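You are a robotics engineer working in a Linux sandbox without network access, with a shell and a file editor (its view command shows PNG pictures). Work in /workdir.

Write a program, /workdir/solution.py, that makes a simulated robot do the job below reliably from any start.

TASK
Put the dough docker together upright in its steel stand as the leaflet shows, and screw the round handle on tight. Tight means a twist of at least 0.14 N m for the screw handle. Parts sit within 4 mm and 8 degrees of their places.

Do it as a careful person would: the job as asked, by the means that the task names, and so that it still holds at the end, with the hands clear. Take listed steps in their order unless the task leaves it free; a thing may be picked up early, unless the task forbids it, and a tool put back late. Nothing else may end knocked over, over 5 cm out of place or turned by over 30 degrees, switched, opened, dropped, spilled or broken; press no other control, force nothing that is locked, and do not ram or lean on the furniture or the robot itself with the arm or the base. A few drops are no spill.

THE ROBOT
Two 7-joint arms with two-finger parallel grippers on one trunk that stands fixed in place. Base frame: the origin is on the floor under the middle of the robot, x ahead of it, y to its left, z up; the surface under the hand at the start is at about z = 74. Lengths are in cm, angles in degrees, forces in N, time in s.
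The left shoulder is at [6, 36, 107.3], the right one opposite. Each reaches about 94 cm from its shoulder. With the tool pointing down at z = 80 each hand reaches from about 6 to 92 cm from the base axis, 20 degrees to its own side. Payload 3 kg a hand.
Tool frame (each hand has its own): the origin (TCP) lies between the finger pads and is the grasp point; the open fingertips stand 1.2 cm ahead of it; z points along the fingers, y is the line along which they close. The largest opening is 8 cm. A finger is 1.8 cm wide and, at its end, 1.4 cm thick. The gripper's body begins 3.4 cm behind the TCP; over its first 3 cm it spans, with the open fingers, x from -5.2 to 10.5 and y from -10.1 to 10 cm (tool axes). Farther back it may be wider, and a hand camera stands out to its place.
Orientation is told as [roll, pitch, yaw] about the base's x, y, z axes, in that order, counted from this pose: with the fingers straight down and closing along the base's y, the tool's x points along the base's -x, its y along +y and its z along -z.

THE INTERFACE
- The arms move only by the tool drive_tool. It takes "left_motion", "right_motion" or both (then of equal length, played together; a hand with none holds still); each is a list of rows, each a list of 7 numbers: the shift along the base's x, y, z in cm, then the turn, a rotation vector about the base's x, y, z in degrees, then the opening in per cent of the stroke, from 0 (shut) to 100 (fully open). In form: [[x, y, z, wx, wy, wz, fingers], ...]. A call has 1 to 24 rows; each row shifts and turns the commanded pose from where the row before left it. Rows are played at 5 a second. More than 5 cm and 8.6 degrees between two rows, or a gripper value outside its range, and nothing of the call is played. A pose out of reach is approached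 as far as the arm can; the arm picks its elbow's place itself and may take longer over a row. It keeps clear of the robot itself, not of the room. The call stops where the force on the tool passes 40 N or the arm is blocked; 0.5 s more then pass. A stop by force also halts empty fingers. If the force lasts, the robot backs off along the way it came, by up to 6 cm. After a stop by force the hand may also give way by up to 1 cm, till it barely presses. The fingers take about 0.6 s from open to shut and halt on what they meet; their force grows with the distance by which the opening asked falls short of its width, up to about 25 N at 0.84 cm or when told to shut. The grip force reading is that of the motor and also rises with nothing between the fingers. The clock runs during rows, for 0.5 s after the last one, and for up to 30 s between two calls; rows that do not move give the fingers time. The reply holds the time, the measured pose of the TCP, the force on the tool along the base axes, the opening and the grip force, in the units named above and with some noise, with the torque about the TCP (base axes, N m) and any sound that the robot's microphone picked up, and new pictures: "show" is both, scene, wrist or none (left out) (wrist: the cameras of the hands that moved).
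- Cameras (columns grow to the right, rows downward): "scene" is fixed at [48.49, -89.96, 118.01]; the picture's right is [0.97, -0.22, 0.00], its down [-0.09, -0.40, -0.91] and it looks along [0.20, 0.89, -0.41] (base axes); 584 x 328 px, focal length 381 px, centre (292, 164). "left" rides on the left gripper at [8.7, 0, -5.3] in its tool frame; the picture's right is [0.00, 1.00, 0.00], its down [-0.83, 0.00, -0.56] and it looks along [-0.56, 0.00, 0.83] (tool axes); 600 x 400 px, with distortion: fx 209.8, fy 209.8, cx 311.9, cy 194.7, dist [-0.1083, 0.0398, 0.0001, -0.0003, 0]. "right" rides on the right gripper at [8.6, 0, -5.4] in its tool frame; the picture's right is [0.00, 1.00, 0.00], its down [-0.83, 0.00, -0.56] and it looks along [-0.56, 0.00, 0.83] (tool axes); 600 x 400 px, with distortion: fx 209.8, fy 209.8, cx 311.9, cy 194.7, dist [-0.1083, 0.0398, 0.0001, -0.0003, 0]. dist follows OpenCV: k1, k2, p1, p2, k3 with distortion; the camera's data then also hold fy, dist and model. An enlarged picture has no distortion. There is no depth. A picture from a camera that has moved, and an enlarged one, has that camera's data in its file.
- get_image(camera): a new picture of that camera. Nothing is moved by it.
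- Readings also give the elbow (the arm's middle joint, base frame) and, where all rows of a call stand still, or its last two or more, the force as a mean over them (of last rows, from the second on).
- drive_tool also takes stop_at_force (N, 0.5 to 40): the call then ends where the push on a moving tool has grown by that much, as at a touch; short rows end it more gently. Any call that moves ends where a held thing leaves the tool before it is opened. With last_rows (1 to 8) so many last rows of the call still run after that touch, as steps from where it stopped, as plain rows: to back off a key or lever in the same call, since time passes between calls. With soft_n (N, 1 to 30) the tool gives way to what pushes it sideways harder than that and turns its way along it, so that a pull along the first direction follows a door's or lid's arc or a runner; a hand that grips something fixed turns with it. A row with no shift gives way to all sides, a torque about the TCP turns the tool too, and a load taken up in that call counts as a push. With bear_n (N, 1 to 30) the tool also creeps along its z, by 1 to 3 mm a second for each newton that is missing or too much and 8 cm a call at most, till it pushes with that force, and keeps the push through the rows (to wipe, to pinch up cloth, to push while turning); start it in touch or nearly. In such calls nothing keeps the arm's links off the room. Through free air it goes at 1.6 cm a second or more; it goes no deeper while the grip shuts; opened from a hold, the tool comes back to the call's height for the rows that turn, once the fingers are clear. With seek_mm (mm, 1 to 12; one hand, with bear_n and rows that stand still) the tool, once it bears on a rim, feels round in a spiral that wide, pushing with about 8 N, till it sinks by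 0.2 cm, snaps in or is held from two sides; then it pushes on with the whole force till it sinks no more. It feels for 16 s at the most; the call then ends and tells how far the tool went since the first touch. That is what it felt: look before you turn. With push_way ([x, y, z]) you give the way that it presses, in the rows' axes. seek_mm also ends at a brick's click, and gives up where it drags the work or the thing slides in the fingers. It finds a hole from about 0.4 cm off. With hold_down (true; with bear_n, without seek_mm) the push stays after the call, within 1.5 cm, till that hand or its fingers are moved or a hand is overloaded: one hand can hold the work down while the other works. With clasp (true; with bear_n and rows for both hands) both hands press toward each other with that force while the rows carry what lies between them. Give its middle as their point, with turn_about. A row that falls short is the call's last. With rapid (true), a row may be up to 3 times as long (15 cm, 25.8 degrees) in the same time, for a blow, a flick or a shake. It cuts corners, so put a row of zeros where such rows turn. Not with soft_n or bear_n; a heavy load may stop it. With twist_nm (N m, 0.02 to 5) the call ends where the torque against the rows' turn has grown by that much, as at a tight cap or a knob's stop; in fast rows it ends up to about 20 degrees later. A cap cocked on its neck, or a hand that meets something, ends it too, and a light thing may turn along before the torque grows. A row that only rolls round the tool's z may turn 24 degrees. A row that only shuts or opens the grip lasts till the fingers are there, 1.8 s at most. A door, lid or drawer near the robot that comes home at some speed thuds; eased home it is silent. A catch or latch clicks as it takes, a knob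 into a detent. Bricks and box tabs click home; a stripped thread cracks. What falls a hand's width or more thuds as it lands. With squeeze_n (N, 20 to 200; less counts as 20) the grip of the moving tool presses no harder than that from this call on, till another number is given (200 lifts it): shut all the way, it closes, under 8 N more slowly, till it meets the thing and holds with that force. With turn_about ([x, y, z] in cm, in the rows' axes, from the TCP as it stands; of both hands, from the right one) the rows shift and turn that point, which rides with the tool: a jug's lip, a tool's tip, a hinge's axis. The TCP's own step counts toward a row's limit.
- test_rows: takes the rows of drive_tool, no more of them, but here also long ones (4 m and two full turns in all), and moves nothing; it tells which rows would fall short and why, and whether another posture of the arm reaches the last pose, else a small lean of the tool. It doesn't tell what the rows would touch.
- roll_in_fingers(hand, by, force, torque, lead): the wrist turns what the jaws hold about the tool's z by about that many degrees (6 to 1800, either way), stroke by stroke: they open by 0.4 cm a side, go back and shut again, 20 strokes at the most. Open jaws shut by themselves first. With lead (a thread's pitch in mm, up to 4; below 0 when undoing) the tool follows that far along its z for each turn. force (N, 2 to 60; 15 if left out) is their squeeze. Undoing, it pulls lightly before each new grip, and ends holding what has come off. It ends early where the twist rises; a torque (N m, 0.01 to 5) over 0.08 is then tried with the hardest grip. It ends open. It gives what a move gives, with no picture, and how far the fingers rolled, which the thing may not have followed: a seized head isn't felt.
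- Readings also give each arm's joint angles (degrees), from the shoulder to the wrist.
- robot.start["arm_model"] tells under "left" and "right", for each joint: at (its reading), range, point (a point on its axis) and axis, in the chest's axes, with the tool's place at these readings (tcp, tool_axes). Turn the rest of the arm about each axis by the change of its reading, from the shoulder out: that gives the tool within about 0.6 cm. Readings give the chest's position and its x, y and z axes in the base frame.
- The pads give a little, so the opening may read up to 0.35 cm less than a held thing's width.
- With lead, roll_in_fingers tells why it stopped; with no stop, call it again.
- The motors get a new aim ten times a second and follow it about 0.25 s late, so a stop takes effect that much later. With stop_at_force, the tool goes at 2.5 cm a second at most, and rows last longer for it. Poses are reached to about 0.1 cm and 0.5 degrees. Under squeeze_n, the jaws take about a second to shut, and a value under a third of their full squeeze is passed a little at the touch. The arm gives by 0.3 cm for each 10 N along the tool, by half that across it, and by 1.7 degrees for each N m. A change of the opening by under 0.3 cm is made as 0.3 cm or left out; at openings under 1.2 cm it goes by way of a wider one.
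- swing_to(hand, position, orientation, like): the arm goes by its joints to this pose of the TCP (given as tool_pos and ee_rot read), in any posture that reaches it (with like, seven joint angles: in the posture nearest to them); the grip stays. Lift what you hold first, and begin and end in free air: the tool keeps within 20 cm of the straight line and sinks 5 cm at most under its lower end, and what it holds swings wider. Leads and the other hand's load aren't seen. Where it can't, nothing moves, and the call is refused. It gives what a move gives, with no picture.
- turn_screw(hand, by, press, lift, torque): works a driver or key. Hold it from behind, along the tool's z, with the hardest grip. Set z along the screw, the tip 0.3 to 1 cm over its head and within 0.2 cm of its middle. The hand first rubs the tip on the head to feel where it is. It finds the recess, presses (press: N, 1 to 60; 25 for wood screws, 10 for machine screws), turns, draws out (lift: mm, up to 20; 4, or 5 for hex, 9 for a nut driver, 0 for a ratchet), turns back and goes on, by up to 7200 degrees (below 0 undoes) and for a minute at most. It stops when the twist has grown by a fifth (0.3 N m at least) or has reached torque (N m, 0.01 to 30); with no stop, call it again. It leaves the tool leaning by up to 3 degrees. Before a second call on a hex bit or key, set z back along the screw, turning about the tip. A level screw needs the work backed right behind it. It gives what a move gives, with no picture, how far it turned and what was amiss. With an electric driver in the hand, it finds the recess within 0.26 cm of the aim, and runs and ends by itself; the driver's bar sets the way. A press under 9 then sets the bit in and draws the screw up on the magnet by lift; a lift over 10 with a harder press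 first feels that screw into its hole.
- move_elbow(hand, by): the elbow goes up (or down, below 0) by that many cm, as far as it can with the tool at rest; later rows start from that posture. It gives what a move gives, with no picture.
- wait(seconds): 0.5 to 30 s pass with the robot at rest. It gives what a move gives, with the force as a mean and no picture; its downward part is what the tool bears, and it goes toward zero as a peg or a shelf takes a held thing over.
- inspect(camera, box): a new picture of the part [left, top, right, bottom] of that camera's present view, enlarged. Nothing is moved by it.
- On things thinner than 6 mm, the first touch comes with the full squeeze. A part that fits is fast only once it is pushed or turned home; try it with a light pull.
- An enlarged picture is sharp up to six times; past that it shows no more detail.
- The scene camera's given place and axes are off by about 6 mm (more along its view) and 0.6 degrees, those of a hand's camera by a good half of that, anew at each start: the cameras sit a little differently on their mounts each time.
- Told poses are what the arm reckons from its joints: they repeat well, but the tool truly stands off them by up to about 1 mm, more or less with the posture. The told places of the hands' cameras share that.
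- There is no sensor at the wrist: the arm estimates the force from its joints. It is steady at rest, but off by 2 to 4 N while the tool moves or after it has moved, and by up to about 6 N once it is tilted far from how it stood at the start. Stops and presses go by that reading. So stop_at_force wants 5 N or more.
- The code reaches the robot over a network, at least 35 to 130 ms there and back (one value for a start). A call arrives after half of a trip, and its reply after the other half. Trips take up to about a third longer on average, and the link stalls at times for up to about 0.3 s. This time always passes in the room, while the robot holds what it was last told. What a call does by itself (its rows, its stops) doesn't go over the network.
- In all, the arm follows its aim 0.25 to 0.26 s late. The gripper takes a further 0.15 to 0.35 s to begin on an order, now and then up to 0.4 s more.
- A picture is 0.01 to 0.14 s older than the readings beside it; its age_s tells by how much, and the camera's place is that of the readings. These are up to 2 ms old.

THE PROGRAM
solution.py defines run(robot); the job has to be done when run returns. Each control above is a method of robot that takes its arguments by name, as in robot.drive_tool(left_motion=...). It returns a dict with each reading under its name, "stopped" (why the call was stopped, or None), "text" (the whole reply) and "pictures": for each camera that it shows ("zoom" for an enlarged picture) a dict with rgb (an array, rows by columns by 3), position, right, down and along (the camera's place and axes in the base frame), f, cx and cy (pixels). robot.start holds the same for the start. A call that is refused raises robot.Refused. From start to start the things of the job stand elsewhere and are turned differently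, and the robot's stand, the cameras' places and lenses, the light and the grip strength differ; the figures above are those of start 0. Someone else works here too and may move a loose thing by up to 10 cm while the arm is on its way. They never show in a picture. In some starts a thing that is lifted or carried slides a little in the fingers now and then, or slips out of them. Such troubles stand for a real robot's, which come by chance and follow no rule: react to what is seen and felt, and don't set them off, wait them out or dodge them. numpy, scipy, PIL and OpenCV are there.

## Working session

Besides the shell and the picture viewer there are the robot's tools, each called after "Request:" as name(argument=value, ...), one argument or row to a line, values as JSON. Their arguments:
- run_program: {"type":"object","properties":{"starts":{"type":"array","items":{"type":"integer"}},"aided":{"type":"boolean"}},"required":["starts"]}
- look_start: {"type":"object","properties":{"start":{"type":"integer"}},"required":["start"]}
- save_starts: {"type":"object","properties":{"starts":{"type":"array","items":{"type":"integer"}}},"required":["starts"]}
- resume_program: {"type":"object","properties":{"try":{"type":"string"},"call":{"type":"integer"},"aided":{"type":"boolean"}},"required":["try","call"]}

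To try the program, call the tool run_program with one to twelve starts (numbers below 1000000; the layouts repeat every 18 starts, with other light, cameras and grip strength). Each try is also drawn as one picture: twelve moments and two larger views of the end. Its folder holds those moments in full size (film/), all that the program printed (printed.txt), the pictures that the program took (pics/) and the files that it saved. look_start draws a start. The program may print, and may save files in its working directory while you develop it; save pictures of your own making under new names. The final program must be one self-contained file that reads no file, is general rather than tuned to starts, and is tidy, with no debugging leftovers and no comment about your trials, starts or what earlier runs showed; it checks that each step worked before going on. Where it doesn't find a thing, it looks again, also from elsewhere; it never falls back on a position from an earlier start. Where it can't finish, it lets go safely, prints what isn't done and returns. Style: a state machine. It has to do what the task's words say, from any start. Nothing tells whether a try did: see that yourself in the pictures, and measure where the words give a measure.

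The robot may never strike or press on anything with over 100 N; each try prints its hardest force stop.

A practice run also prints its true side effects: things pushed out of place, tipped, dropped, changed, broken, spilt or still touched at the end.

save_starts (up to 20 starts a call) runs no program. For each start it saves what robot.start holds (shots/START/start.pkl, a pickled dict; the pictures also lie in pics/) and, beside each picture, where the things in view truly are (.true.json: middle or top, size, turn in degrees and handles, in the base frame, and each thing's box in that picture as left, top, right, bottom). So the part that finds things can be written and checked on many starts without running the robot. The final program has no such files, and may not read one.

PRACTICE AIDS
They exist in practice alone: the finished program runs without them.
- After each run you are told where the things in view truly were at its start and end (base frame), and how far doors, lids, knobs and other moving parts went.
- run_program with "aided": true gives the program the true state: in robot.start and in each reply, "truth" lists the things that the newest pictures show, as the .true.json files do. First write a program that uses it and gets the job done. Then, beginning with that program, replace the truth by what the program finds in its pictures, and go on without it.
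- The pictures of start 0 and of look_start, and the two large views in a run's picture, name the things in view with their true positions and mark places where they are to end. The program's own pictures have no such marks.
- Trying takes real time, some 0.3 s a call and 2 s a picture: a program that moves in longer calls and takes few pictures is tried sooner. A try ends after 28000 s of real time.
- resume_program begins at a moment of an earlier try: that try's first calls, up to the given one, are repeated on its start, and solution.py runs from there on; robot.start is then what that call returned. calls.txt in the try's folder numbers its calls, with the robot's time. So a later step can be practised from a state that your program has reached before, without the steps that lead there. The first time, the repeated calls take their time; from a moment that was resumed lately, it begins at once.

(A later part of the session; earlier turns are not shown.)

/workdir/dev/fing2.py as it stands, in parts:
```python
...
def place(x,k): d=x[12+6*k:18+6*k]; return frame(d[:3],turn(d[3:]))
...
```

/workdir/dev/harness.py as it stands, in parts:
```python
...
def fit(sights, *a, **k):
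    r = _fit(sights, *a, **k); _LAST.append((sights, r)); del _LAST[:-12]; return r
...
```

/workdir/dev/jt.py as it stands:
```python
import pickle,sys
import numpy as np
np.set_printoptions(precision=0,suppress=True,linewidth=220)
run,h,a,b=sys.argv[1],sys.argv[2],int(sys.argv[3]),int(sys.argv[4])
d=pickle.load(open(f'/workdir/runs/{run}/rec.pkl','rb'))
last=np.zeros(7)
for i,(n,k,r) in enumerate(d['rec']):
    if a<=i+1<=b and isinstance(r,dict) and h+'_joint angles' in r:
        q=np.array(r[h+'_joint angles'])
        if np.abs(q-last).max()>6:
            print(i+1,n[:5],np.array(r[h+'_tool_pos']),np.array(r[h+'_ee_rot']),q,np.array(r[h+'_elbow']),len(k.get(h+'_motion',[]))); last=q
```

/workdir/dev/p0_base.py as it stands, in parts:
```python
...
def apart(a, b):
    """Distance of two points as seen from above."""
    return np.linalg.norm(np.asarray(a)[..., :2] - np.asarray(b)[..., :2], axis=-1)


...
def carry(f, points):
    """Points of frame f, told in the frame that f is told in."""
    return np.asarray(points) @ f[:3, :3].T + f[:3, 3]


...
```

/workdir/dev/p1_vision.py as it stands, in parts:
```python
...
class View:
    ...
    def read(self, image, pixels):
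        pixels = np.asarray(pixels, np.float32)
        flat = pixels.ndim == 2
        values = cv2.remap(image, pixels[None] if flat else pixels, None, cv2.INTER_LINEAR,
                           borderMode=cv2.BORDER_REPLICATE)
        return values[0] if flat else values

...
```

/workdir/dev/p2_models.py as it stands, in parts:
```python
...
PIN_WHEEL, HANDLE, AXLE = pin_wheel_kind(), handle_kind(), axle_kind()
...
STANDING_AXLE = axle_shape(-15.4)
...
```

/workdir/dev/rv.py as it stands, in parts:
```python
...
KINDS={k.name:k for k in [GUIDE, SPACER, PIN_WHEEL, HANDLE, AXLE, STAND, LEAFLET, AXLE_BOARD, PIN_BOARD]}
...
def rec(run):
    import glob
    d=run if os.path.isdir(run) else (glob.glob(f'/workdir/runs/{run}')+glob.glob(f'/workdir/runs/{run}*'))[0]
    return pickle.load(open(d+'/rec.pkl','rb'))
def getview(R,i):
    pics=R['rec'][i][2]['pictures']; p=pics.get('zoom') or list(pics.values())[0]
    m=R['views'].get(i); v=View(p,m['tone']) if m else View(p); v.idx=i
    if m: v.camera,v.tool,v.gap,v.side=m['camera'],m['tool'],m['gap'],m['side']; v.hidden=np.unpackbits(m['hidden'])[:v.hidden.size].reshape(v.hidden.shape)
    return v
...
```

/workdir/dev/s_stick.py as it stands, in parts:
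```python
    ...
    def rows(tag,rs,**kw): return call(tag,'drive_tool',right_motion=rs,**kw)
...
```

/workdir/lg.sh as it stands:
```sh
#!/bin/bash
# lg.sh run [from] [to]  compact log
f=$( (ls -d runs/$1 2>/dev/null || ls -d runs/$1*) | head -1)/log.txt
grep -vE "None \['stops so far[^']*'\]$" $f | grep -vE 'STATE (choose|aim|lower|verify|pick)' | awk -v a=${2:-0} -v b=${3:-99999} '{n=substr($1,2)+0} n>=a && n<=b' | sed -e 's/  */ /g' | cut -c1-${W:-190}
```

```bash
cd /workdir && W=210 ./lg.sh 016_start47 115 262 | grep -v "fit#.*score 0.[0-3]" | head -70; cat dev/tr.py
```

```text
[121 t141] fit#24 guide wheel [120] [69.54 -3.66 82.95] axis [-0. -0. 1.] tilt 0.4 yaw -1.4 score 0.81 (0.0s)
[121 t141] plan pin wheel left [ 71.43 9.88 76.57 -2.75 18.1 -92.19] held [-0.35 -0. 1.06] tau 10 gap 7.2 cost 5.1 without [] (0.2s)
[124 t148] fit#25 pin wheel [52, 54, 123] [71.35 9.87 75.49] axis [ 0.03 -0.47 0.88] tilt 28.3 yaw 12.0 score 0.73 (0.1s)
[135 t160] inhand#26 pin wheel [134] [-0.42 0.03 1.08] moved [-0.05 0.03 0.04] [-0.45 0.42 0.59] scores [0.52 0.52 0.09 0.22] gap 5.22
[135 t160] mouth#27 [131, 133] [69.5 -3.66 94.62] axis [-0. 0. 1.] tilt 0.3 yaw -0.2 score 0.59
[141 t168] fit#28 pin wheel [140] [69.54 -3.68 84.41] axis [-0.01 0.01 1. ] tilt 0.5 yaw -0.3 score 0.62 (0.0s)
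[141 t168] plan spacer right [ 70.67 -18.24 76.7 -0.86 -0.49 19.83] held [0.01 0. 1. ] tau 0 gap 4.0 cost 3.6 without [] (0.4s)
[144 t175] fit#29 spacer [61, 63, 143] [ 70.65 -18.26 75.66] axis [-0.01 0.01 1. ] tilt 0.8 yaw 7.8 score 0.40 (0.0s)
[144 t175] SETBACK the spacer is not where it was
[144 t175] STATE recover 3
[146 t177] STATE survey 3
[164 t195] views [148, 150, 152, 154, 157, 159, 161, 163] tones [ 0.27 -0.46 4.84 0.26 -0.42 4.94]
[164 t195] fixtures stand [69.72 -3.56] -0.2 0.65; leaflet [85.08 -0.88] -2.4 0.91; axle board [ 68.69 -27.75] -0.2 0.74; pin wheel board [69.7 20.59] 4.6 0.72; axle [69.5 -3.66] -0.2 0.00; guide wheel [69.63 -
[164 t195] loose guide wheel [ 56.68 -34.87]; pin wheel [71.27 29.96]; pin wheel [51.26 19.3 ]; pin wheel [80.31 28.75]; spacer [ 75.24 -27.27]; spacer [ 83.39 -21.05]; handle [ 70.12 -46.51]; axle [ 70. -46.4]
[164 t195] STATE measure 3
[168 t200] fit#30 spacer [165, 167] [ 70.73 -18.26 75.5 ] axis [-0.02 0.01 1. ] tilt 1.3 yaw 13.6 score 0.90 (0.2s)
[168 t200] fit#31 spacer [165, 167] [ 70.72 -18.3 75.7 ] axis [-0.02 0.01 1. ] tilt 1.4 yaw 14.4 score 0.87 (0.0s)
[168 t200] plan spacer right [ 70.72 -18.28 76.7 -1.07 -0.84 14.44] held [0.01 0. 1. ] tau 0 gap 4.0 cost 3.6 without [] (0.4s)
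[170 t204] SETBACK the spacer is not where it was
[170 t204] STATE recover 3
[172 t206] STATE survey 3
[190 t225] views [174, 176, 178, 180, 183, 185, 187, 189] tones [ 0.27 -0.46 4.88 0.26 -0.42 4.89]
[190 t225] fixtures stand [69.72 -3.56] -0.2 0.65; leaflet [85.08 -0.85] -2.5 0.92; axle board [ 68.68 -27.72] -0.2 0.77; pin wheel board [69.71 20.63] 4.6 0.72; axle [69.5 -3.66] -0.2 0.00; guide wheel [69.63 
[190 t225] loose guide wheel [ 56.68 -34.87]; pin wheel [71.27 29.96]; pin wheel [51.26 19.3 ]; pin wheel [80.31 28.75]; spacer [ 75.24 -27.27]; spacer [ 83.39 -21.05]; handle [ 70.12 -46.51]; axle [ 70. -46.4]
[190 t225] STATE measure 3
[194 t230] fit#33 spacer [191, 193] [ 70.78 -18.24 75.51] axis [-0.02 0.01 1. ] tilt 1.3 yaw 13.5 score 0.90 (0.2s)
[194 t230] fit#34 spacer [191, 193] [ 70.77 -18.27 75.71] axis [-0.02 0.01 1. ] tilt 1.3 yaw 14.8 score 0.88 (0.0s)
[194 t230] plan spacer right [ 70.77 -18.26 76.71 -0.93 -0.88 14.76] held [0.02 0. 1. ] tau 0 gap 4.0 cost 3.6 without [] (0.5s)
[196 t233] fit#35 spacer [191, 193, 195] [ 70.72 -18.24 75.67] axis [-0.02 0.01 1. ] tilt 1.2 yaw 16.3 score 0.40 (0.0s)
[196 t233] SETBACK the spacer is not where it was
[196 t233] STATE recover 3
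[198 t235] STATE survey 3
[220 t262] views [200, 202, 204, 206, 208, 211, 213, 215, 217, 219] tones [ 0.27 -0.47 4.82 0.26 -0.43 4.84]
[220 t262] fixtures stand [69.72 -3.56] -0.2 0.65; leaflet [85.12 -0.76] -2.6 0.85; axle board [ 68.73 -27.8 ] -0.2 0.64; pin wheel board [69.7 20.72] 4.5 0.80; axle [69.5 -3.66] -0.2 0.00; guide wheel [69.63 -
[220 t262] loose guide wheel [ 56.68 -34.87]; pin wheel [71.27 29.96]; pin wheel [51.26 19.3 ]; pin wheel [80.31 28.75]; spacer [ 75.24 -27.27]; spacer [ 83.39 -21.05]; handle [ 70.12 -46.51]; axle [ 70.4 -46.4
[220 t262] STATE measure 3
[224 t268] fit#36 spacer [221, 223] [ 70.76 -18.27 75.55] axis [-0.02 0.01 1. ] tilt 1.3 yaw 13.1 score 0.89 (0.2s)
[224 t268] fit#37 spacer [221, 223] [ 70.75 -18.3 75.71] axis [-0.02 0.01 1. ] tilt 1.3 yaw 14.0 score 0.88 (0.0s)
[224 t268] plan spacer right [ 70.75 -18.28 76.71 -0.93 -0.96 13.99] held [0.02 0. 1. ] tau 0 gap 4.0 cost 3.6 without [] (0.4s)
[226 t271] SETBACK the spacer is not where it was
[226 t271] STATE recover 3
[228 t273] STATE survey 3
[246 t292] views [230, 232, 234, 236, 239, 241, 243, 245] tones [ 0.28 -0.46 4.86 0.26 -0.43 4.86]
[246 t292] fixtures stand [69.72 -3.56] -0.2 0.65; leaflet [85.1 -0.84] -2.4 0.90; axle board [ 68.71 -27.73] -0.3 0.78; pin wheel board [69.72 20.65] 4.6 0.73; axle [69.5 -3.66] -0.2 0.00; guide wheel [69.63 -
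[246 t292] loose guide wheel [ 56.68 -34.87]; pin wheel [71.27 29.96]; pin wheel [51.26 19.3 ]; pin wheel [80.31 28.75]; spacer [ 75.24 -27.27]; spacer [ 83.39 -21.05]; handle [ 70.12 -46.51]; axle [ 70.4 -46.4
[246 t292] STATE measure 3
[250 t298] fit#39 spacer [247, 249] [ 70.81 -18.23 75.66] axis [-0.02 0.01 1. ] tilt 1.4 yaw 7.2 score 0.89 (0.2s)
[250 t298] plan spacer right [ 70.8 -18.23 76.72 -0.69 -1.26 9.51] held [0.02 0. 1. ] tau 0 gap 4.0 cost 3.7 without [] (0.5s)
[252 t301] fit#40 spacer [247, 249, 251] [ 70.71 -18.25 75.7 ] axis [-0.02 0. 1. ] tilt 1.2 yaw 10.7 score 0.88 (0.0s)
[261 t311] drive_tool right {} pos [74.33, -6.37, 99.05] [-0.2, 0.2, 29.7] F [0.9, -0.3, -0.6] T [0.2, -0.05, -0.16] gap 2.09 | None ['right hand out of reach, approached as far as the arm can: row 1 (row 1: jo
[262 t312] drive_tool right {} pos [74.28, -6.29, 99.07] [-0.2, 0.2, 29.7] F [0.7, -0.7, -2.1] T [0.27, -0.08, -0.24] gap 2.09 | None ['right hand out of reach, approached as far as the arm can: row 1 (row 1: j
# tr.py run from to names...  calls with truth
import pickle,numpy as np,sys
R=pickle.load(open(f'/workdir/runs/{sys.argv[1]}/rec.pkl','rb')); names=sys.argv[4:] or ['axle','handle']
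off=0
for i,(n,k,r) in enumerate(R['rec']):
    if not(int(sys.argv[2])<=i+1<=int(sys.argv[3])) or not isinstance(r,dict) or 'time' not in r: continue
    h=k.get('hand') or ('left' if 'left_motion' in k else 'right'); mot=k.get(h+'_motion')
    T=[f"{t['name'].split()[-1 if 'docker' in t['name'] or 'screw' in t['name'] else 0]} {t['centre']} t{t['tilt']} y{t['yaw']:.0f}" for t in r.get('truth',[]) if any(m in t['name'] and 'board' not in t['name'] for m in names)]
    print(i+1,n[:5],h[0],r['time'],r[h+'_tool_pos'],r[h+'_ee_rot'],'gap',r[h+'_finger_gap'],'F',r[h+'_force'],'' if mot is None else (len(mot),np.round(np.sum(mot,0)[:6],1).tolist(),round(mot[-1][6])),(r['stopped'] or '')[:60],r.get('fingers rolled',''),'|',' ; '.join(T), *[l for l in r['text'].split('\n') if 'heard' in l])
```

```bash
cd /workdir && cat dev/p1_vision.py; cat dev/rv.py; python3 dev/rv.py 016_start47 3 0.8 f29 f40
```

```text
# ---------------------------------------------------------------- pictures

WOOD = np.array([0.26, -0.41])  # log(R/G), log(B/G) of the table top in a neutral picture


def soft(value, width):
    return np.clip(0.5 + value / (2 * width), 0, 1)


class View:
    """An undistorted picture and the frame of its camera."""

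    def __init__(self, picture, tone=(*WOOD, 4.85)):
        rgb = np.ascontiguousarray(picture["rgb"])
        self.f, self.centre = picture["f"], np.array([picture["cx"], picture["cy"]])
        if picture.get("dist") is not None:
            lens = np.array([[self.f, 0, self.centre[0]], [0, self.f, self.centre[1]], [0, 0, 1]])
            rgb = cv2.undistort(rgb, lens, np.array(picture["dist"], float))
        axes = np.c_[picture["right"], picture["down"], picture["along"]]
        self.camera = frame(picture["position"], Rotation.from_matrix(axes).as_matrix())
        self.size = np.array(rgb.shape[1::-1])
        self.logs = np.log(cv2.GaussianBlur(rgb.astype(np.float32), (0, 0), 1.0 if self.f > 400 else 0.7) + 6)
        self.tone = tone  # the wood's two colour ratios and its log brightness in this camera
        self.hidden = np.zeros(rgb.shape[:2], np.uint8)
        self.maps = {}

    def seen_from(self, f):
        """The same view, with its camera told in frame f."""
        other = object.__new__(View)
        other.__dict__.update(self.__dict__, camera=inverse(f) @ self.camera)
        return other

    def local(self, points):
        return (points - self.camera[:3, 3]) @ self.camera[:3, :3]

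    def project(self, points):
        p = self.local(points)
        return p[..., :2] / np.maximum(p[..., 2:], 0.3) * self.f + self.centre

    def inside(self, pixels, margin=2):
        return np.all((pixels >= margin) & (pixels <= self.size - 1 - margin), axis=-1)

    def read(self, image, pixels):
        pixels = np.asarray(pixels, np.float32)
        flat = pixels.ndim == 2
        values = cv2.remap(image, pixels[None] if flat else pixels, None, cv2.INTER_LINEAR,
                           borderMode=cv2.BORDER_REPLICATE)
        return values[0] if flat else values

    def paint(self, bodies, mask=None):
        """Mask of convex bodies, each given by its points."""
        mask = np.zeros_like(self.hidden) if mask is None else mask
        for body in bodies:
            hull = cv2.convexHull(np.clip(self.project(body), -2e4, 2e4).astype(np.float32))
            cv2.fillConvexPoly(mask, np.round(hull * 8).astype(np.int32), 1, shift=3)
        return mask

    def colour(self, name):
        """How well each pixel shows the named colour, from 0 to 1."""
        if name not in self.maps:
            red = self.logs[..., 0] - self.logs[..., 1] + WOOD[0] - self.tone[0]
            blue = self.logs[..., 2] - self.logs[..., 1] + WOOD[1] - self.tone[1]
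            light = self.logs.mean(2) - self.tone[2]
            grey = np.minimum.reduce([soft(blue - 0.6 * red + 0.38, 0.1), soft(red + 0.2, 0.1),
                                      soft(0.13 - blue, 0.08), soft(0.3 - red, 0.08)])
            self.maps[name] = {
                "red": lambda: soft(red + 0.5 * blue - 0.33, 0.2),
                "blue": lambda: soft(blue - 0.4 * red - 0.22, 0.2),
                "green": lambda: np.minimum(soft(-0.15 - red, 0.15), soft(-0.1 - blue, 0.1)),
                "wood": lambda: np.minimum.reduce([soft(red - 0.1, 0.08), soft(0.55 - red, 0.1),
                                                   soft(-0.25 - blue, 0.08), soft(light + 0.8, 0.2)]),
                "grey": lambda: grey,
                "pale": lambda: np.minimum(grey, soft(light + 0.6, 0.2)),
                "black": lambda: np.minimum(grey, soft(-0.4 - light, 0.2)),
                "dark": lambda: soft(-0.75 - light, 0.6),
                "any": lambda: np.zeros_like(light),
            }[name]().astype(np.float32)
        return self.maps[name]

    def layers(self, name):
        """The three log colours and the named colour's map, as one image."""
        if (name, "layers") not in self.maps:
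            self.maps[name, "layers"] = np.dstack([self.logs, self.colour(name)])
        return self.maps[name, "layers"]


class Shape:
    """A thing's edges: the outline of its convex bodies, and lines on its faces.

    The plain bodies lack its colour. A line is given as its points, the normals of the face that it
    lies on, and whether the colour ends there.
    """

    def __init__(self, colour, bodies=(), lines=(), plain=()):
        self.colour, self.lines = colour, list(lines)
        self.bodies = list(bodies) + list(plain)
        self.coloured = [True] * len(bodies) + [False] * len(plain)

    def edges(self, place, view, count=160):
        """Points along the edges in view, their outward normals, and whether the colour ends there."""
        pieces = []
        for body, coloured in zip(self.bodies, self.coloured):
            hull = cv2.convexHull(view.project(carry(place, body)).astype(np.float32), returnPoints=False).ravel()
            pieces.append((body[hull], body[np.roll(hull, -1)], np.tile((coloured, True), (len(hull), 1))))
        eye = carry(inverse(place), view.camera[:3, 3])
        for line, face, coloured in self.lines:
            k = np.flatnonzero((unit(eye - line) * face).sum(1)[:-1] > 0.12)
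            pieces.append((line[k], line[k + 1], np.tile((coloured, False), (len(k), 1))))
        starts, ends, flags = (np.vstack(column) for column in zip(*pieces))
        if not len(starts):
            return starts, starts[:, :2], flags[:, 0]
        a, b = view.project(carry(place, starts)), view.project(carry(place, ends))
        lengths = np.minimum(np.linalg.norm(b - a, axis=1), 900)
        run = np.cumsum(lengths)
        marks = np.arange(1.0, run[-1], np.clip(run[-1] / count, 2, 12))
        k = np.searchsorted(run, marks)
        points = ends[k] - ((run[k] - marks) / lengths[k])[:, None] * (ends - starts)[k]
        normals = unit(b - a)[k, ::-1] * [1, -1]
        pixels = view.project(carry(place, points))
        keep = view.inside(pixels)
        if keep.any():
            keep &= view.read(view.hidden, pixels) == 0
            if len(self.bodies) > 1:
                whole = view.paint([carry(place, body) for body in self.bodies])
                keep &= ~flags[k, 1] | (view.read(whole, np.round(pixels + 2.2 * normals)) == 0)
        return points[keep], normals[keep], flags[k, 0][keep]


def edge_strength(view, colour, pixels, normals, coloured, reach):
    """Offsets along each normal and how much an edge shows there, from 0 to 1."""
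    step = max(1.0, reach / 16)
    offsets = np.arange(-reach - step, reach + step + 0.01, step)
    profile = view.read(view.layers(colour), pixels[:, None] + offsets[:, None] * normals[:, None])
    change = profile[:, 2:] - profile[:, :-2]
    contrast = np.linalg.norm(change[..., :3], axis=2)
    contrast = contrast / (contrast + 0.14)
    if colour == "any":
        return offsets[1:-1], contrast
    ending = np.clip(-change[..., 3], 0, None)
    share = (coloured * (0.55 - 0.4 * profile[:, -1, 3]))[:, None]
    return offsets[1:-1], (1 - share) * contrast + share * ending / (ending + 0.1)


def find_edges(view, colour, pixels, normals, coloured, reach):
    """For each pixel: how far along its normal the likeliest edge lies, and its strength."""
    offsets, strength = edge_strength(view, colour, pixels, normals, coloured, reach)
    rows = np.arange(len(pixels))
    peaks = np.zeros_like(strength)
    peaks[:, 1:-1] = strength[:, 1:-1] * (strength[:, 1:-1] >= np.maximum(strength[:, :-2], strength[:, 2:]))
    best = np.clip(np.argmax(peaks * (1 - 0.45 * (offsets / reach) ** 2), axis=1), 1, len(offsets) - 2)
    left, top, right = (strength[rows, best + i] for i in (-1, 0, 1))
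    between = np.clip(0.5 * (left - right) / np.minimum(left - 2 * top + right, -1e-6), -0.5, 0.5)
    return offsets[best] + between * (offsets[1] - offsets[0]), peaks[rows, best]


def best_shift(view, shape, place, reach):
    """The shift in the picture, up to reach pixels, that lays the shape best on edges."""
    points, normals, coloured = shape.edges(place, view)
    if len(points) < 10:
        return np.zeros(2)
    span = int(reach * 1.42) + 2
    offsets, strength = edge_strength(view, shape.colour, view.project(carry(place, points)), normals, coloured, span)
    line = np.arange(-reach, reach + 0.01, max(1.0, reach / 30))
    shifts = np.stack(np.meshgrid(line, line), -1).reshape(-1, 2)
    column = (shifts @ normals.T - offsets[0]) / (offsets[1] - offsets[0])
    votes = view.read(strength.astype(np.float32) ** 2,
                      np.dstack([column, np.broadcast_to(np.arange(len(points)), column.shape)])).mean(1)
    return shifts[np.argmax(votes * (1 - 0.1 * (shifts ** 2).sum(1) / reach ** 2))]


def fit(sights, guess, spread, reaches=(16, 10, 6, 4, 3), search=0.0, slack=1.0):
    """Lay a thing on its edges in several views; gives its frame and the share of edge that is met.

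    sights: (view, shape) pairs. spread: how far the guess may be off, as three shifts and three
    turns. search: how far to look for it first. slack: scales how far the views may disagree.
    """
    place = guess.copy()
    ranges = np.array([np.linalg.norm(view.local(place[:3, 3])) for view, _ in sights])
    scales = np.array([view.f for view, _ in sights]) / ranges
    shifts = np.array([best_shift(view, shape, place, min(search * scale, 110)) if search else np.zeros(2)
                       for (view, shape), scale in zip(sights, scales)])
    loose = np.repeat(slack * scales * (0.005 + 0.0025 * ranges), 2)
    prior = 1 / np.r_[spread, loose] ** 2
    met = [0.0]
    for reach in reaches:
        normal, gradient, met = np.diag(prior), np.zeros(len(prior)), []
        off = np.r_[place[:3, 3] - guess[:3, 3], turn_vector(place[:3, :3] @ guess[:3, :3].T), shifts.ravel()]
        for i, (view, shape) in enumerate(sights):
            points, normals, coloured = shape.edges(place, view)
            if len(points) < 10:
                met.append(0.0)
                continue
            points = carry(place, points)
            pixels = view.project(points) + shifts[i]
            miss, strength = find_edges(view, shape.colour, pixels, normals, coloured, reach)
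            local = view.local(points)
            pull = np.c_[normals, -(normals * local[:, :2]).sum(1) / local[:, 2]] * (view.f / local[:, 2:])
            pull = pull @ view.camera[:3, :3].T
            rows = np.zeros((len(points), len(prior)))
            rows[:, :3] = pull
            rows[:, 3:6] = np.radians(np.cross(points - place[:3, 3], pull))
            rows[:, 6 + 2 * i:8 + 2 * i] = normals
            trust = np.clip(strength / 0.3 - 1, 0, 1)
            weight = trust / (1 + (miss / (0.4 * reach)) ** 2) * 60 / len(points)
            normal += rows.T @ (rows * weight[:, None])
            gradient += rows.T @ (weight * miss)
            met.append(np.mean(trust * np.exp(-0.5 * (miss / 1.5) ** 2)))
        step = np.linalg.solve(normal, gradient - prior * off)
        place = frame(place[:3, 3] + step[:3], turn(step[3:6]) @ place[:3, :3])
        shifts = shifts + step[6:].reshape(-1, 2)
    discord = np.max(np.abs(shifts.ravel()) / loose)
    return place, 0.5 * (np.mean(met) + np.min(met)) / (1 + (discord / 6) ** 4)


# usage: rv.py run cols scale  item...   (item: fN = fit N (all its views), N = view index)
exec(open('/workdir/dev/tl.py').read())
KINDS={k.name:k for k in [GUIDE, SPACER, PIN_WHEEL, HANDLE, AXLE, STAND, LEAFLET, AXLE_BOARD, PIN_BOARD]}
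SHAPES={**{n:k.shape for n,k in KINDS.items()},'tip':axle_shape(-6),'socket':SOCKET}
def rec(run):
    import glob
    d=run if os.path.isdir(run) else (glob.glob(f'/workdir/runs/{run}')+glob.glob(f'/workdir/runs/{run}*'))[0]
    return pickle.load(open(d+'/rec.pkl','rb'))
def getview(R,i):
    pics=R['rec'][i][2]['pictures']; p=pics.get('zoom') or list(pics.values())[0]
    m=R['views'].get(i); v=View(p,m['tone']) if m else View(p); v.idx=i
    if m: v.camera,v.tool,v.gap,v.side=m['camera'],m['tool'],m['gap'],m['side']; v.hidden=np.unpackbits(m['hidden'])[:v.hidden.size].reshape(v.hidden.shape)
    return v
def label(im,t):
    cv2.putText(im,t,(4,20),cv2.FONT_HERSHEY_SIMPLEX,.7,(0,0,0),4); cv2.putText(im,t,(4,20),cv2.FONT_HERSHEY_SIMPLEX,.7,(255,255,0),1); return im
if __name__=='__main__' and len(sys.argv)>4:
    R=rec(sys.argv[1]); ims=[]
    for it in sys.argv[4:]:
        if it[0] in 'fl':
            f=R['fits'][int(it[1:])]
            for i in (f[1] if it[0]=='f' else f[1][-1:]): ims.append(label(draw(getview(R,i),[(SHAPES[f[0]],f[2])]),f'{it} v{i} {f[3]:.2f}'))
        else: ims.append(label(draw(getview(R,int(it)),[]),it))
    sheet(ims,int(sys.argv[2]),float(sys.argv[3]))
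```

View /tmp/m.png

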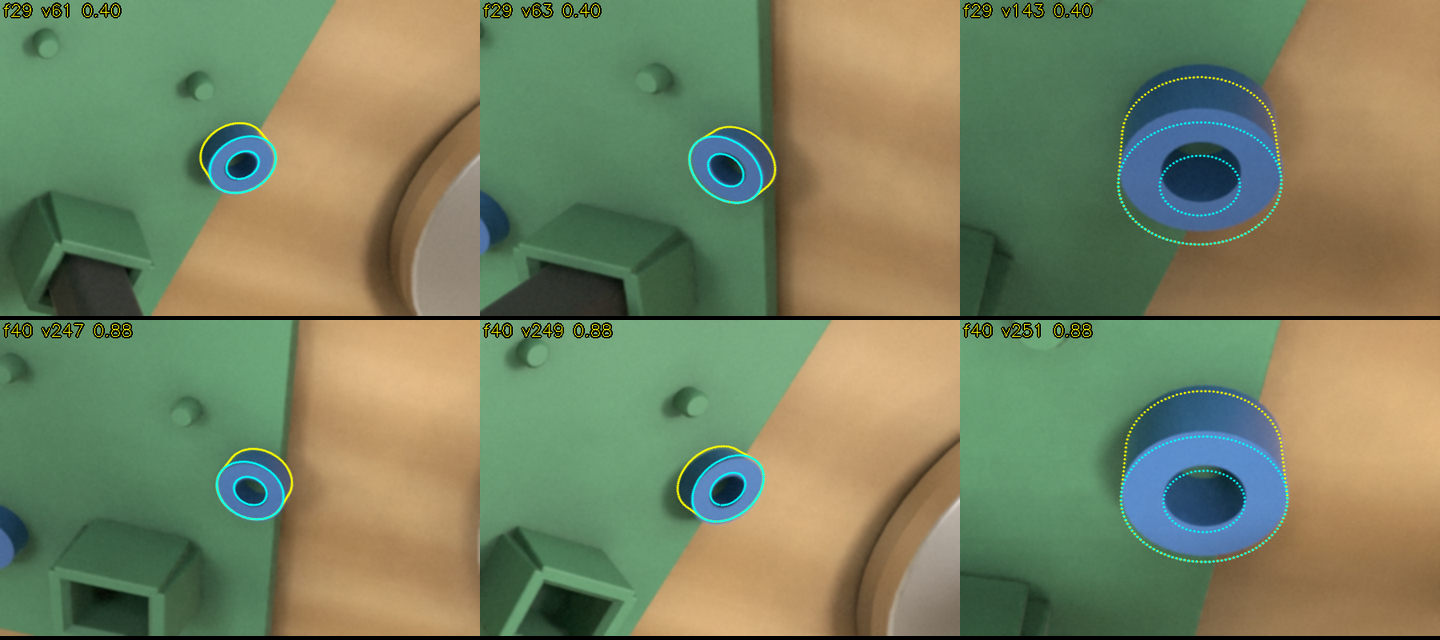

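```bash
cd /workdir && cat dev/t11.py dev/tl.py dev/ck.py; ls runs | tail -30; nproc
```

```text
exec(open('/workdir/dev/t9.py').read().split('\nif __name__')[0])
import json
for L in ([int(a) for a in sys.argv[1:]] or sorted(LAY)):
    j=ck(LAY[L]+'/ck_9999.pkl'); s=j.scene; T=json.load(open(f'/workdir/shots/{L}/pics/000_scene.true.json'))['things']; out=[]
    for p in s.loose:
        nm={'axle':'docker axle','handle':'screw handle'}.get(p.kind.name,p.kind.name)
        t=min((t for t in T if t['name']==nm),key=lambda t:apart(t['centre'],p.middle))
        e0=p.middle-t['centre']
        if np.linalg.norm(e0)>2: continue
        pl,sc=s.settle(p,p.views); p.place=pl; e=p.middle-t['centre']
        out.append(f"{p.kind.name[:3]} {np.hypot(*e0[:2]):.2f}/{e0[2]:+.2f}>{np.hypot(*e[:2]):.2f}/{e[2]:+.2f} {sc:.1f}")
    print(L,' | '.join(out))
import pickle,sys,os,json,time
from PIL import Image
_src=''.join(open(f'/workdir/dev/{n}').read() for n in sorted(os.listdir('/workdir/dev')) if n[0]=='p' and n[1].isdigit() and n.endswith('.py'))
exec(compile(_src,'sol','exec'),globals())
np.set_printoptions(precision=3,suppress=True,linewidth=170)
def load(run): return pickle.load(open(f'/workdir/runs/{run}/log.pkl','rb'))
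def draw(view,items,gamma=0.8):
    im=np.clip((np.exp(view.logs)-6)/255,0,1)**gamma*255; im=np.ascontiguousarray(im.astype(np.uint8))
    for shape,place in items:
        p,n,c=shape.edges(place,view,300)
        for u,cc in zip(view.project(carry(place,p)),c): cv2.circle(im,tuple(np.round(u*8).astype(int)),7,(255,255,0) if cc else (0,255,255),-1,cv2.LINE_AA,3)
    return im
def sheet(ims,cols=3,sc=1.0,name='/tmp/m.png'):
    w,h=int(600*sc),int(400*sc); M=Image.new('RGB',(cols*w,((len(ims)+cols-1)//cols)*h))
    for k,im in enumerate(ims):
        im=Image.fromarray(im); M.paste(im.resize((int(im.width*sc),int(im.height*sc)),Image.LANCZOS),((k%cols)*w,(k//cols)*h))
    M.save(name)
def toolf(e,h=None):
    h=h or e['cam']; return frame_of(np.r_[e['state'][h+'_tool_pos'],e['state'][h+'_ee_rot']])
def corr_from(run):
    out={}
    L=load(run)
    for h in('left','right'):
        E=[e for e in L if e['cam']==h and e['tag'].startswith('finger') and e['tag'].split()[1] in('100','25')]
        mount=inverse(toolf(E[0]))@View(E[0]['pic']).camera; S=[]
        for e in E:
            v=View(e['pic']); v.camera=mount; S.append((v,pads_shape(e['state'][h+'_finger_gap'])))
        F,sc=fit(S,np.eye(4),[.4,.4,.4,.3,.3,.3],search=0.8,slack=1,reaches=(12,8,5))
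        F,sc=fit(S,F,[.4,.4,.4,.3,.3,.3],slack=.05,reaches=(6,4,3,3))
        out[h]=inverse(mount)@inverse(F)@mount
    return out
def views(run,corr,tone=(.25,-.40,4.85)):
    V=[]
    for e in load(run):
        v=View(e['pic'],tone); v.tag=e['tag']; v.e=e
        if e['cam']!='scene': v.camera=v.camera@corr[e['cam']]; v.tool=toolf(e)
        V.append(v)
    return V
def tune(make,q,vs,guess,spread,steps,rounds=3,search=0.5):
    q=np.array(q,float); P=[fit([(v,make(q)) for v in g],G,spread,search=search)[0] for g,G in zip(vs,guess)]
    def cost(q):
        s=make(q); return np.mean([fit([(v,s) for v in g],p,spread,reaches=(5,4,3,3))[1] for g,p in zip(vs,P)])
    best=cost(q)
    for r in range(rounds):
        for i in range(len(q)):
            for sg in(1,-1):
                while steps[i]:
                    t=q.copy(); t[i]+=sg*steps[i]/2**r; c=cost(t)
                    if c>best+1e-3: best,q=c,t
                    else: break
        P=[fit([(v,make(q)) for v in g],p,spread,reaches=(8,5,4,3))[0] for g,p in zip(vs,P)]
    return q,best,P
exec(open('/workdir/dev/rv.py').read().split("if __name__")[0])
_KINDS=list(KINDS.values())
_h=open('/workdir/dev/harness.py').read()
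exec(_h[_h.index('def _restore'):_h.index('def _wrap_state')].replace("j.retry = getattr(j, j.retry)","j.retry = None; j.scene.__dict__.setdefault('newest',None)"))
def ck(path):
    name,d,readings=pickle.load(open(path if path[0]=='/' else '/workdir/runs/'+path,'rb')); j=_restore(d,None,readings)
    for a in j.arms: a.readings=dict(readings)
    return j
013_start22
013_start23
013_start24
013_start25
013_start26
014_start25
014_start27
014_start28
014_start29
014_start30
014_start31
014_start32
014_start33
014_start34
014_start35
015_start12
016_start36
016_start37
016_start38
016_start39
016_start40
016_start41
016_start42
016_start43
016_start44
016_start45
016_start47
016_start48
017_start45
018_start45
2
```

```bash
cd /workdir && cat > dev/t12.py <<'E'
# near-view check: slack options against the truth
exec(open('/workdir/dev/rv.py').read().split("if __name__")[0])
import glob
NM={'axle':'docker axle','handle':'screw handle'}
res={}
for run in sorted(glob.glob('/workdir/runs/016_*')):
    R=rec(run); rows=[]
    for name,idx,place,score,*_ in R['fits']:
        if len(idx)!=3 or name not in KINDS: continue
        kind=KINDS[name]; views=[getview(R,i) for i in idx]
        T=[t for t in R['rec'][idx[-1]][2].get('truth',[]) or R['rec'][idx[-1]-1][2].get('truth',[]) if t['name']==NM.get(name,name)]
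        if not T: continue
        mid=carry(place,kind.mark if kind is not AXLE else Z*-9.8)
        t=min(T,key=lambda t:apart(t['centre'],mid))
        if apart(t['centre'],mid)>1: continue
        standing=kind is AXLE and place[2,2]>.9
        sights=[(v,STANDING_AXLE if standing else kind.shape) for v in views]
        turns=(1,1,.5) if kind is AXLE else (3,3,3); out=[]
        for key,sl in (('1',1.0),('3,3,1',np.array([3,3,1.])),('3,3,2',np.array([3,3,2.])),('2',2.0),('3',3.0)):
            p=fit(sights,place,(0.3,0.3,0.015,*turns),reaches=(18,12,8,5),search=.4,slack=sl)[0]
            p,sc=fit(sights,p,(0.3,0.3,0.015,*turns),reaches=(8,5,4,3),slack=sl)
            e=carry(p,kind.mark if kind is not AXLE else Z*-9.8)-t['centre']
            res.setdefault(key,[]).append((np.hypot(*e[:2]),sc)); out.append(f'{np.hypot(*e[:2]):.2f}/{sc:.2f}')
        rows.append((name[:5],out))
    print(run[-7:],' '.join(f'{n}:{o[0]}>{o[1]}' for n,o in rows if float(o[0][:4])>.15 or float(o[0][5:])<.6))
for k,v in res.items():
    v=np.array(v); print(k,len(v),'err mean',v[:,0].mean().round(3),'p95',np.percentile(v[:,0],95).round(3),'max',v[:,0].max().round(2),'score min',np.sort(v[:,1])[:5].round(2))
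E
python3 dev/t12.py
```

```text
start36 
start37 
start38 space:0.16/0.67>0.10/0.80 handl:0.21/0.66>0.19/0.67
start39 pin w:0.20/0.71>0.20/0.71 pin w:0.18/0.77>0.20/0.77 handl:0.11/0.36>0.04/0.25
start40 pin w:0.03/0.49>0.12/0.36 handl:0.17/0.62>0.16/0.62
start41 
start42 axle:0.07/0.57>0.06/0.59
start43 axle:0.11/0.57>0.14/0.60
start44 pin w:0.17/0.66>0.20/0.57 handl:0.17/0.66>0.21/0.66
start45 handl:0.21/0.60>0.13/0.36
start47 axle:0.16/0.64>0.18/0.64 space:0.17/0.40>0.19/0.59 space:0.16/0.40>0.14/0.41 space:0.16/0.79>0.15/0.87 space:0.16/0.68>0.13/0.88 space:0.18/0.89>0.17/0.89 space:0.19/0.85>0.18/0.85 space:0.20/0.81>0.17/0.83
start48 handl:0.05/0.55>0.05/0.55
1 156 err mean 0.089 p95 0.171 max 0.21 score min [0.36 0.4  0.4  0.49 0.55]
3,3,1 156 err mean 0.091 p95 0.181 max 0.21 score min [0.25 0.35 0.36 0.36 0.41]
3,3,2 156 err mean 0.129 p95 0.313 max 0.4 score min [0.19 0.32 0.32 0.35 0.35]
2 156 err mean 0.118 p95 0.274 max 0.34 score min [0.16 0.33 0.35 0.36 0.36]
3 156 err mean 0.15 p95 0.396 max 0.45 score min [0.16 0.25 0.28 0.29 0.29]
```

```bash
cd /workdir && W=200 ./lg.sh 016_start41 140 300 | grep -vE "fit#.*score 0.[0-3]|views|fixtures" | head -60
```

```text
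[141 t159] fit#25 spacer [65, 67, 140] [ 63.03 -38.74 75.72] axis [-0.01 -0.01 1. ] tilt 0.9 yaw -4.1 score 0.96 (0.1s)
[150 t168] inhand#26 spacer [149] [-0.22 -0. 1.16] moved [-0.03 -0. 0.11] [-0.59 0.44 4.32] scores [0.87 0.87 0.37 0.17] gap 1.95
[150 t168] mouth#27 [146, 148] [64.54 -8.53 94.6 ] axis [-0. -0. 1.] tilt 0.1 yaw -0.2 score 0.64
[159 t178] fit#28 spacer [158] [64.55 -8.48 85.34] axis [-0.01 -0.01 1. ] tilt 0.8 yaw 0.2 score 0.76 (0.0s)
[159 t178] plan pin wheel left [ 72.98 10.12 76.77 -0.01 -0.57 -14.45] held [0.01 0. 0.85] tau 0 gap 7.2 cost 2.7 without [] (0.2s)
[162 t183] SETBACK the pin wheel is not where it was
[162 t183] STATE recover 4
[164 t186] STATE survey 4
[181 t203] loose guide wheel [ 52.67 -34.68]; pin wheel [66.75 23.08]; pin wheel [47.72 18.24]; spacer [ 67.5 -42. ]; spacer [ 74.8 -37.32]; handle [ 54.94 -49.72]; axle [ 55.2 -50. ]; axle [ 52.4 -70
[181 t203] STATE measure 4
[186 t210] fit#30 pin wheel [183, 185] [70.57 16.27 76.09] axis [-0.01 0. 1. ] tilt 0.5 yaw -0.3 score 0.78 (0.4s)
[186 t210] plan pin wheel left [ 70.57 16.29 76.78 -0.04 -0.55 -15.31] held [0.01 0. 0.85] tau 0 gap 7.2 cost 2.9 without [] (0.3s)
[188 t213] fit#31 pin wheel [183, 185, 187] [70.58 16.3 75.94] axis [-0.01 0. 1. ] tilt 0.4 yaw -0.3 score 0.77 (0.1s)
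[200 t225] inhand#32 pin wheel [199] [-0.07 0.02 0.98] moved [-0.03 0.02 0.08] [ 0.59 0.04 -0.19] scores [0.65 0.66 0.11 0.17] gap 5.25
[200 t225] mouth#33 [196, 198] [64.56 -8.37 94.6 ] axis [0. 0. 1.] tilt 0.1 yaw -0.2 score 0.65
[209 t235] fit#34 pin wheel [208] [64.51 -8.34 86.75] axis [-0. 0.01 1. ] tilt 0.4 yaw 0.1 score 0.52 (0.1s)
[209 t235] plan spacer right [ 74.8 -37.32 76.7 0.36 -0.21 1.83] held [0. 0. 1.] tau 0 gap 4.0 cost 3.3 without [] (0.4s)
[212 t242] fit#35 spacer [69, 71, 211] [ 74.75 -37.37 75.69] axis [-0.01 -0. 1. ] tilt 0.5 yaw 2.4 score 0.94 (0.1s)
[222 t251] inhand#36 spacer [221] [ 0.02 -0.02 1.14] moved [ 0. -0.02 0.17] [-0.05 -0.18 -1.64] scores [0.89 0.89 0.29 0.28] gap 1.95
[222 t251] mouth#37 [218, 220] [64.56 -8.54 94.57] axis [-0. -0. 1.] tilt 0.2 yaw -0.2 score 0.65
[231 t261] fit#38 spacer [230] [64.54 -8.52 87.77] axis [-0.01 -0.01 1. ] tilt 0.8 yaw -0.5 score 0.75 (0.0s)
[231 t261] plan pin wheel left [ 66.74 23.08 76.78 0.32 -0.32 -38.51] held [ 0. -0. 0.85] tau 0 gap 7.2 cost 3.9 without [] (0.2s)
[234 t268] fit#39 pin wheel [48, 50, 233] [66.76 23.14 75.95] axis [-0.01 0. 1. ] tilt 0.4 yaw 6.5 score 0.73 (0.1s)
[242 t278] drive_tool left {} pos [69.94, -6.75, 98.75] [-0.6, -0.2, -45.0] F [-0.1, 0.9, -0.4] T [-0.15, -0.02, -0.21] gap 0.0 | stopped in row 10 (left hand): the held thing left the tool; the comma
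[242 t278] SETBACK the pin wheel slipped out of the fingers
[242 t278] STATE recover 6
[244 t280] STATE survey 6
[261 t299] loose guide wheel [ 52.67 -34.68]; pin wheel [47.72 18.24]; spacer [ 67.5 -42. ]; handle [ 54.94 -49.72]; axle [ 55.2 -50. ]; guide wheel [ 52.8 -34.8]; pin wheel [47.2 18. ]; pin wheel [77
[261 t299] STATE measure 6
[266 t307] fit#40 pin wheel [263, 265] [77.93 0.96 74.95] axis [-0. 0. 1.] tilt 0.4 yaw 18.9 score 0.82 (0.4s)
[266 t307] fit#41 pin wheel [263, 265] [77.97 0.95 74.72] axis [-0.01 0.01 1. ] tilt 0.6 yaw 18.9 score 0.79 (0.0s)
[266 t307] plan pin wheel left [ 77.97 0.95 75.72 -0.46 -10.32 3.96] held [0.18 0. 0.98] tau 10 gap 7.2 cost 6.5 without [] (0.2s)
[268 t311] fit#42 pin wheel [263, 265, 267] [78.01 0.95 74.74] axis [-0. 0. 1.] tilt 0.3 yaw 18.9 score 0.80 (0.1s)
[269 t311] drive_tool left {} pos [77.95, 0.94, 78.24] [-0.3, -10.0, 4.0] F [0.3, 0.8, 1.0] T [-0.08, -0.19, -0.1] gap 7.2 | None ['the left forearm leant on something, up to 6 N']
[270 t313] drive_tool left {'stop_at_force': 10} pos [78.14, 1.2, 75.87] [-0.4, -10.1, 4.2] F [-0.3, 0.8, 1.3] T [-0.03, -0.23, -0.08] gap 7.2 | None ['the left forearm leant on something, up to 22 N'
[271 t315] drive_tool left {} pos [78.06, 1.18, 75.82] [-0.2, -10.0, 4.3] F [-0.1, 0.8, 3.8] T [-0.12, -0.21, -0.16] gap 5.25 | None ['the left forearm leant on something, up to 13 N']
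[272 t316] drive_tool left {} pos [77.94, 0.92, 80.18] [-0.1, -10.3, 4.0] F [0.6, -0.6, -1.4] T [-0.01, -0.18, -0.27] gap 5.25 | None ['the left forearm leant on something, up to 10 N']
[273 t318] drive_tool left {} pos [74.59, -3.47, 90.48] [-0.3, -10.0, -18.5] F [-0.1, 0.7, 0.3] T [0.0, -0.22, -0.11] gap 0.0 | stopped in row 4 (left hand): the held thing left the tool; the commande
[273 t318] SETBACK the pin wheel slipped out of the fingers
[273 t318] STATE recover 6
[275 t320] STATE survey 6
[296 t344] loose guide wheel [ 52.67 -34.68]; pin wheel [47.72 18.24]; spacer [ 67.5 -42. ]; handle [ 54.94 -49.72]; axle [ 55.2 -50. ]; guide wheel [ 52.8 -34.8]; pin wheel [68. 6.8]; pin wheel [47.6
[296 t344] STATE measure 6
[300 t351] drive_tool left {} pos [60.1, -5.43, 98.87] [0.0, -0.1, -25.2] F [-0.6, 0.8, 0.5] T [-0.25, -0.17, 0.04] gap 8.0 | None ['left hand out of reach, approached as far as the arm can: row 7 (ro
```

```bash
cd /workdir && grep -c "leant" runs/01[346]_*/log.txt | grep -v ":0"; grep -h "leant" runs/01[346]_*/log.txt | sed 's/F \[.*|//' | cut -c1-200 | head; python3 dev/jt.py 016_start41 left 160 300; for f in runs/016*/log.txt; do grep -hoE "\| .*" $f | sed -E "s/[0-9.]+/N/g" | cut -c1-110; done | sort | uniq -c | sort -rn | head -30
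```

```text
runs/016_start41/log.txt:4
[269 t311]     drive_tool left {} pos [77.95, 0.94, 78.24] [-0.3, -10.0, 4.0]  None ['the left forearm leant on something, up to 6 N']
[270 t313]     drive_tool left {'stop_at_force': 10} pos [78.14, 1.2, 75.87] [-0.4, -10.1, 4.2]  None ['the left forearm leant on something, up to 22 N']
[271 t315]     drive_tool left {} pos [78.06, 1.18, 75.82] [-0.2, -10.0, 4.3]  None ['the left forearm leant on something, up to 13 N']
[272 t316]     drive_tool left {} pos [77.94, 0.92, 80.18] [-0.1, -10.3, 4.0]  None ['the left forearm leant on something, up to 10 N']
160 drive [ 42.  36. 102.] [ 0.  0. -0.] [ 13. -31. -13. 156.  -8.  54.   6.] [ -3.  40. 139.] 0
161 drive [73. 10. 81.] [ -0.  -1. -14.] [23. 49. -3. 85.  3. 46.  5.] [ 33.  25. 122.] 12
165 drive [ 42.  36. 102.] [ 0.  0. -0.] [ 13. -31. -13. 156.  -8.  54.   6.] [ -2.  40. 139.] 11
167 drive [ 66.  36. 102.] [ 0.  0. -0.] [ 14.  12. -15. 111.   4.  58.  -3.] [ 21.  34. 136.] 7
169 drive [ 66.  10. 102.] [ 0.  0. -0.] [28. 21. -5. 98.  2. 62. 22.] [ 23.  28. 134.] 7
171 drive [ 46.  12. 102.] [ 0.  0. -0.] [ 32. -10.  -1. 138.  -0.  52.  31.] [  8.  35. 140.] 6
173 drive [ 42.  36. 102.] [ 0.  0. -0.] [ 19. -32. -19. 156. -12.  55.   9.] [ -3.  42. 138.] 7
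183 drive [68. 31. 99.] [  0.   0. -17.] [ 26.  18. -23. 108.   9.  55. -18.] [ 23.  31. 135.] 7
185 drive [64.  0. 99.] [  0.  -0. -17.] [ 41.  28. -12.  92.   6.  61.  11.] [ 24.  23. 131.] 8
187 drive [71. 16. 81.] [ -0.  -0. -15.] [ 28.  43. -13.  97.  13.  41.  -6.] [ 31.  25. 125.] 8
196 drive [70. -7. 99.] [  0.  -0. -45.] [ 38.  48.  -6.  57.   5.  74. -13.] [ 30.  19. 122.] 9
198 drive [ 63. -17.  99.] [  0.  -0. -45.] [45. 51. -5. 53.  4. 76. -4.] [ 28.  16. 121.] 4
201 drive [64. -8. 99.] [  1.   0. -45.] [ 43.  38.  -8.  75.   4.  67. -10.] [ 26.  19. 127.] 3
206 drive [65. -8. 92.] [  0.   0. -45.] [ 42.  43.  -7.  78.   5.  59. -10.] [ 27.  18. 125.] 3
210 drive [ 42.  36. 102.] [-0. -0. -0.] [ 22. -32. -23. 156. -14.  55.  11.] [ -3.  43. 138.] 13
233 drive [67. 23. 81.] [  1.  -0. -38.] [ 28.  36. -16. 111.  16.  35. -37.] [ 29.  26. 128.] 10
242 drive [70. -7. 99.] [ -1.  -0. -45.] [ 40.  48. -11.  59.   9.  74. -15.] [ 29.  19. 122.] 10
244 drive [ 70.  -7. 104.] [ -1.  -0. -45.] [ 39.  48. -11.  52.   9.  81. -14.] [ 29.  19. 122.] 3
245 drive [ 42.  36. 102.] [-0. -0. -0.] [ 24. -33. -25. 156. -16.  55.  12.] [ -2.  44. 138.] 13
247 drive [ 66.  36. 102.] [-0.  0. -0.] [ 28.  13. -29. 111.   8.  58.  -6.] [ 20.  33. 136.] 7
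249 drive [ 66.  10. 102.] [ 0. -0.  0.] [ 42.  22. -22.  98.   9.  62.  18.] [ 22.  25. 134.] 7
251 drive [ 46.  12. 102.] [-0. -0.  0.] [ 49. -11. -17. 138.  -4.  52.  34.] [  9.  36. 140.] 6
253 drive [ 42.  36. 102.] [-0. -0.  0.] [ 33. -35. -33. 156. -22.  57.  17.] [ -2.  47. 137.] 7
263 drive [77. 15. 99.] [  0.   0. -26.] [ 35.  42. -28.  73.  20.  70. -19.] [ 30.  24. 126.] 11
265 drive [65. -8. 99.] [  0.   0. -26.] [ 53.  42. -24.  73.  17.  69.   2.] [ 25.  17. 126.] 7
267 drive [78.  1. 80.] [ -0. -10.   4.] [ 43.  66. -26.  62.  25.  48.  22.] [ 32.  17. 113.] 10
273 drive [75. -3. 90.] [ -0. -10. -18.] [ 46.  53. -24.  69.  21.  52.   2.] [ 29.  17. 120.] 8
276 drive [ 36.  48. 102.] [ 0.  0. -0.] [ 20. -49. -42. 160. -34.  65.   6.] [-11.  48. 133.] 16
278 drive [ 58.  54. 102.] [ 0.  0. -0.] [ 50.  11. -71. 122.  13.  56. -28.] [ 18.  34. 138.] 7
280 drive [ 70.  24. 102.] [ 0.  0. -0.] [ 55.  31. -53.  97.  27.  66.  -6.] [ 23.  23. 132.] 9
282 drive [ 56.   2. 102.] [ 0.  0. -0.] [ 84.  21. -55. 109.  20.  60.  21.] [ 14.  21. 135.] 7
284 drive [ 38.  18. 102.] [ 0.  0. -0.] [ 75. -39. -45. 153. -31.  60.  54.] [  8.  52. 136.] 7
286 drive [ 42.  36. 102.] [ 0.  0. -0.] [ 58. -50. -55. 153. -42.  68.  34.] [  0.  58. 131.] 6
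298 drive [67. 21. 99.] [ -0.   0. -25.] [ 136.  -40. -111.  103.  -41.   66.   13.] [ 28.  46. 129.] 8
300 drive [60. -5. 99.] [  0.  -0. -25.] [164. -72. -91.  87. -72.  90.  46.] [ 37.  37. 117.] 8
    119 | None ['left hand out of reach, approached as far as the arm can: row N (row N: joint N at its end (N is at t
     32 | None ['right hand out of reach, approached as far as the arm can: row N (row N: joint N at its end (N is at 
     18 | the twist at the wrist rose to the torque asked for ['fingers rolled: N', 'strokes: N', 'stopped: the twist 
     18 | None ['right hand out of reach, approached as far as the arm can: row N (row N: the arm is stretched; short 
     18 | None ['fingers rolled: N', 'strokes: N']
     14 | stopped in row N (right hand): the force on the tool changed by as much as was asked; the commanded pose now
      9 | None []
      6 | stopped in row N (left hand): the force on the tool changed by as much as was asked; the commanded pose now 
      4 | stopped in row N (right hand): the held thing left the tool; the commanded pose is now the measured one ['st
      4 | None ['the left forearm leant on something, up to N N']
      3 | stopped in row N (left hand): the held thing left the tool; the commanded pose is now the measured one ['sto
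      2 | stopped in row N (left hand): the force on the tool passed its limit at N N (the readings are from after the
      1 | stopped in row N (right hand): the held thing left the tool; the commanded pose is now the measured one ['he
      1 | stopped in row N (left hand): the held thing left the tool; the commanded pose is now the measured one ['hea
      1 | stopped in row N (left hand): it sank and bears again, or is held from two sides; the commanded pose is now 
      1 | None ['heard: thud']
      1 | None ["left hand out of reach, approached as far as the arm can: row N (row N: the arm can't take that pose 
```

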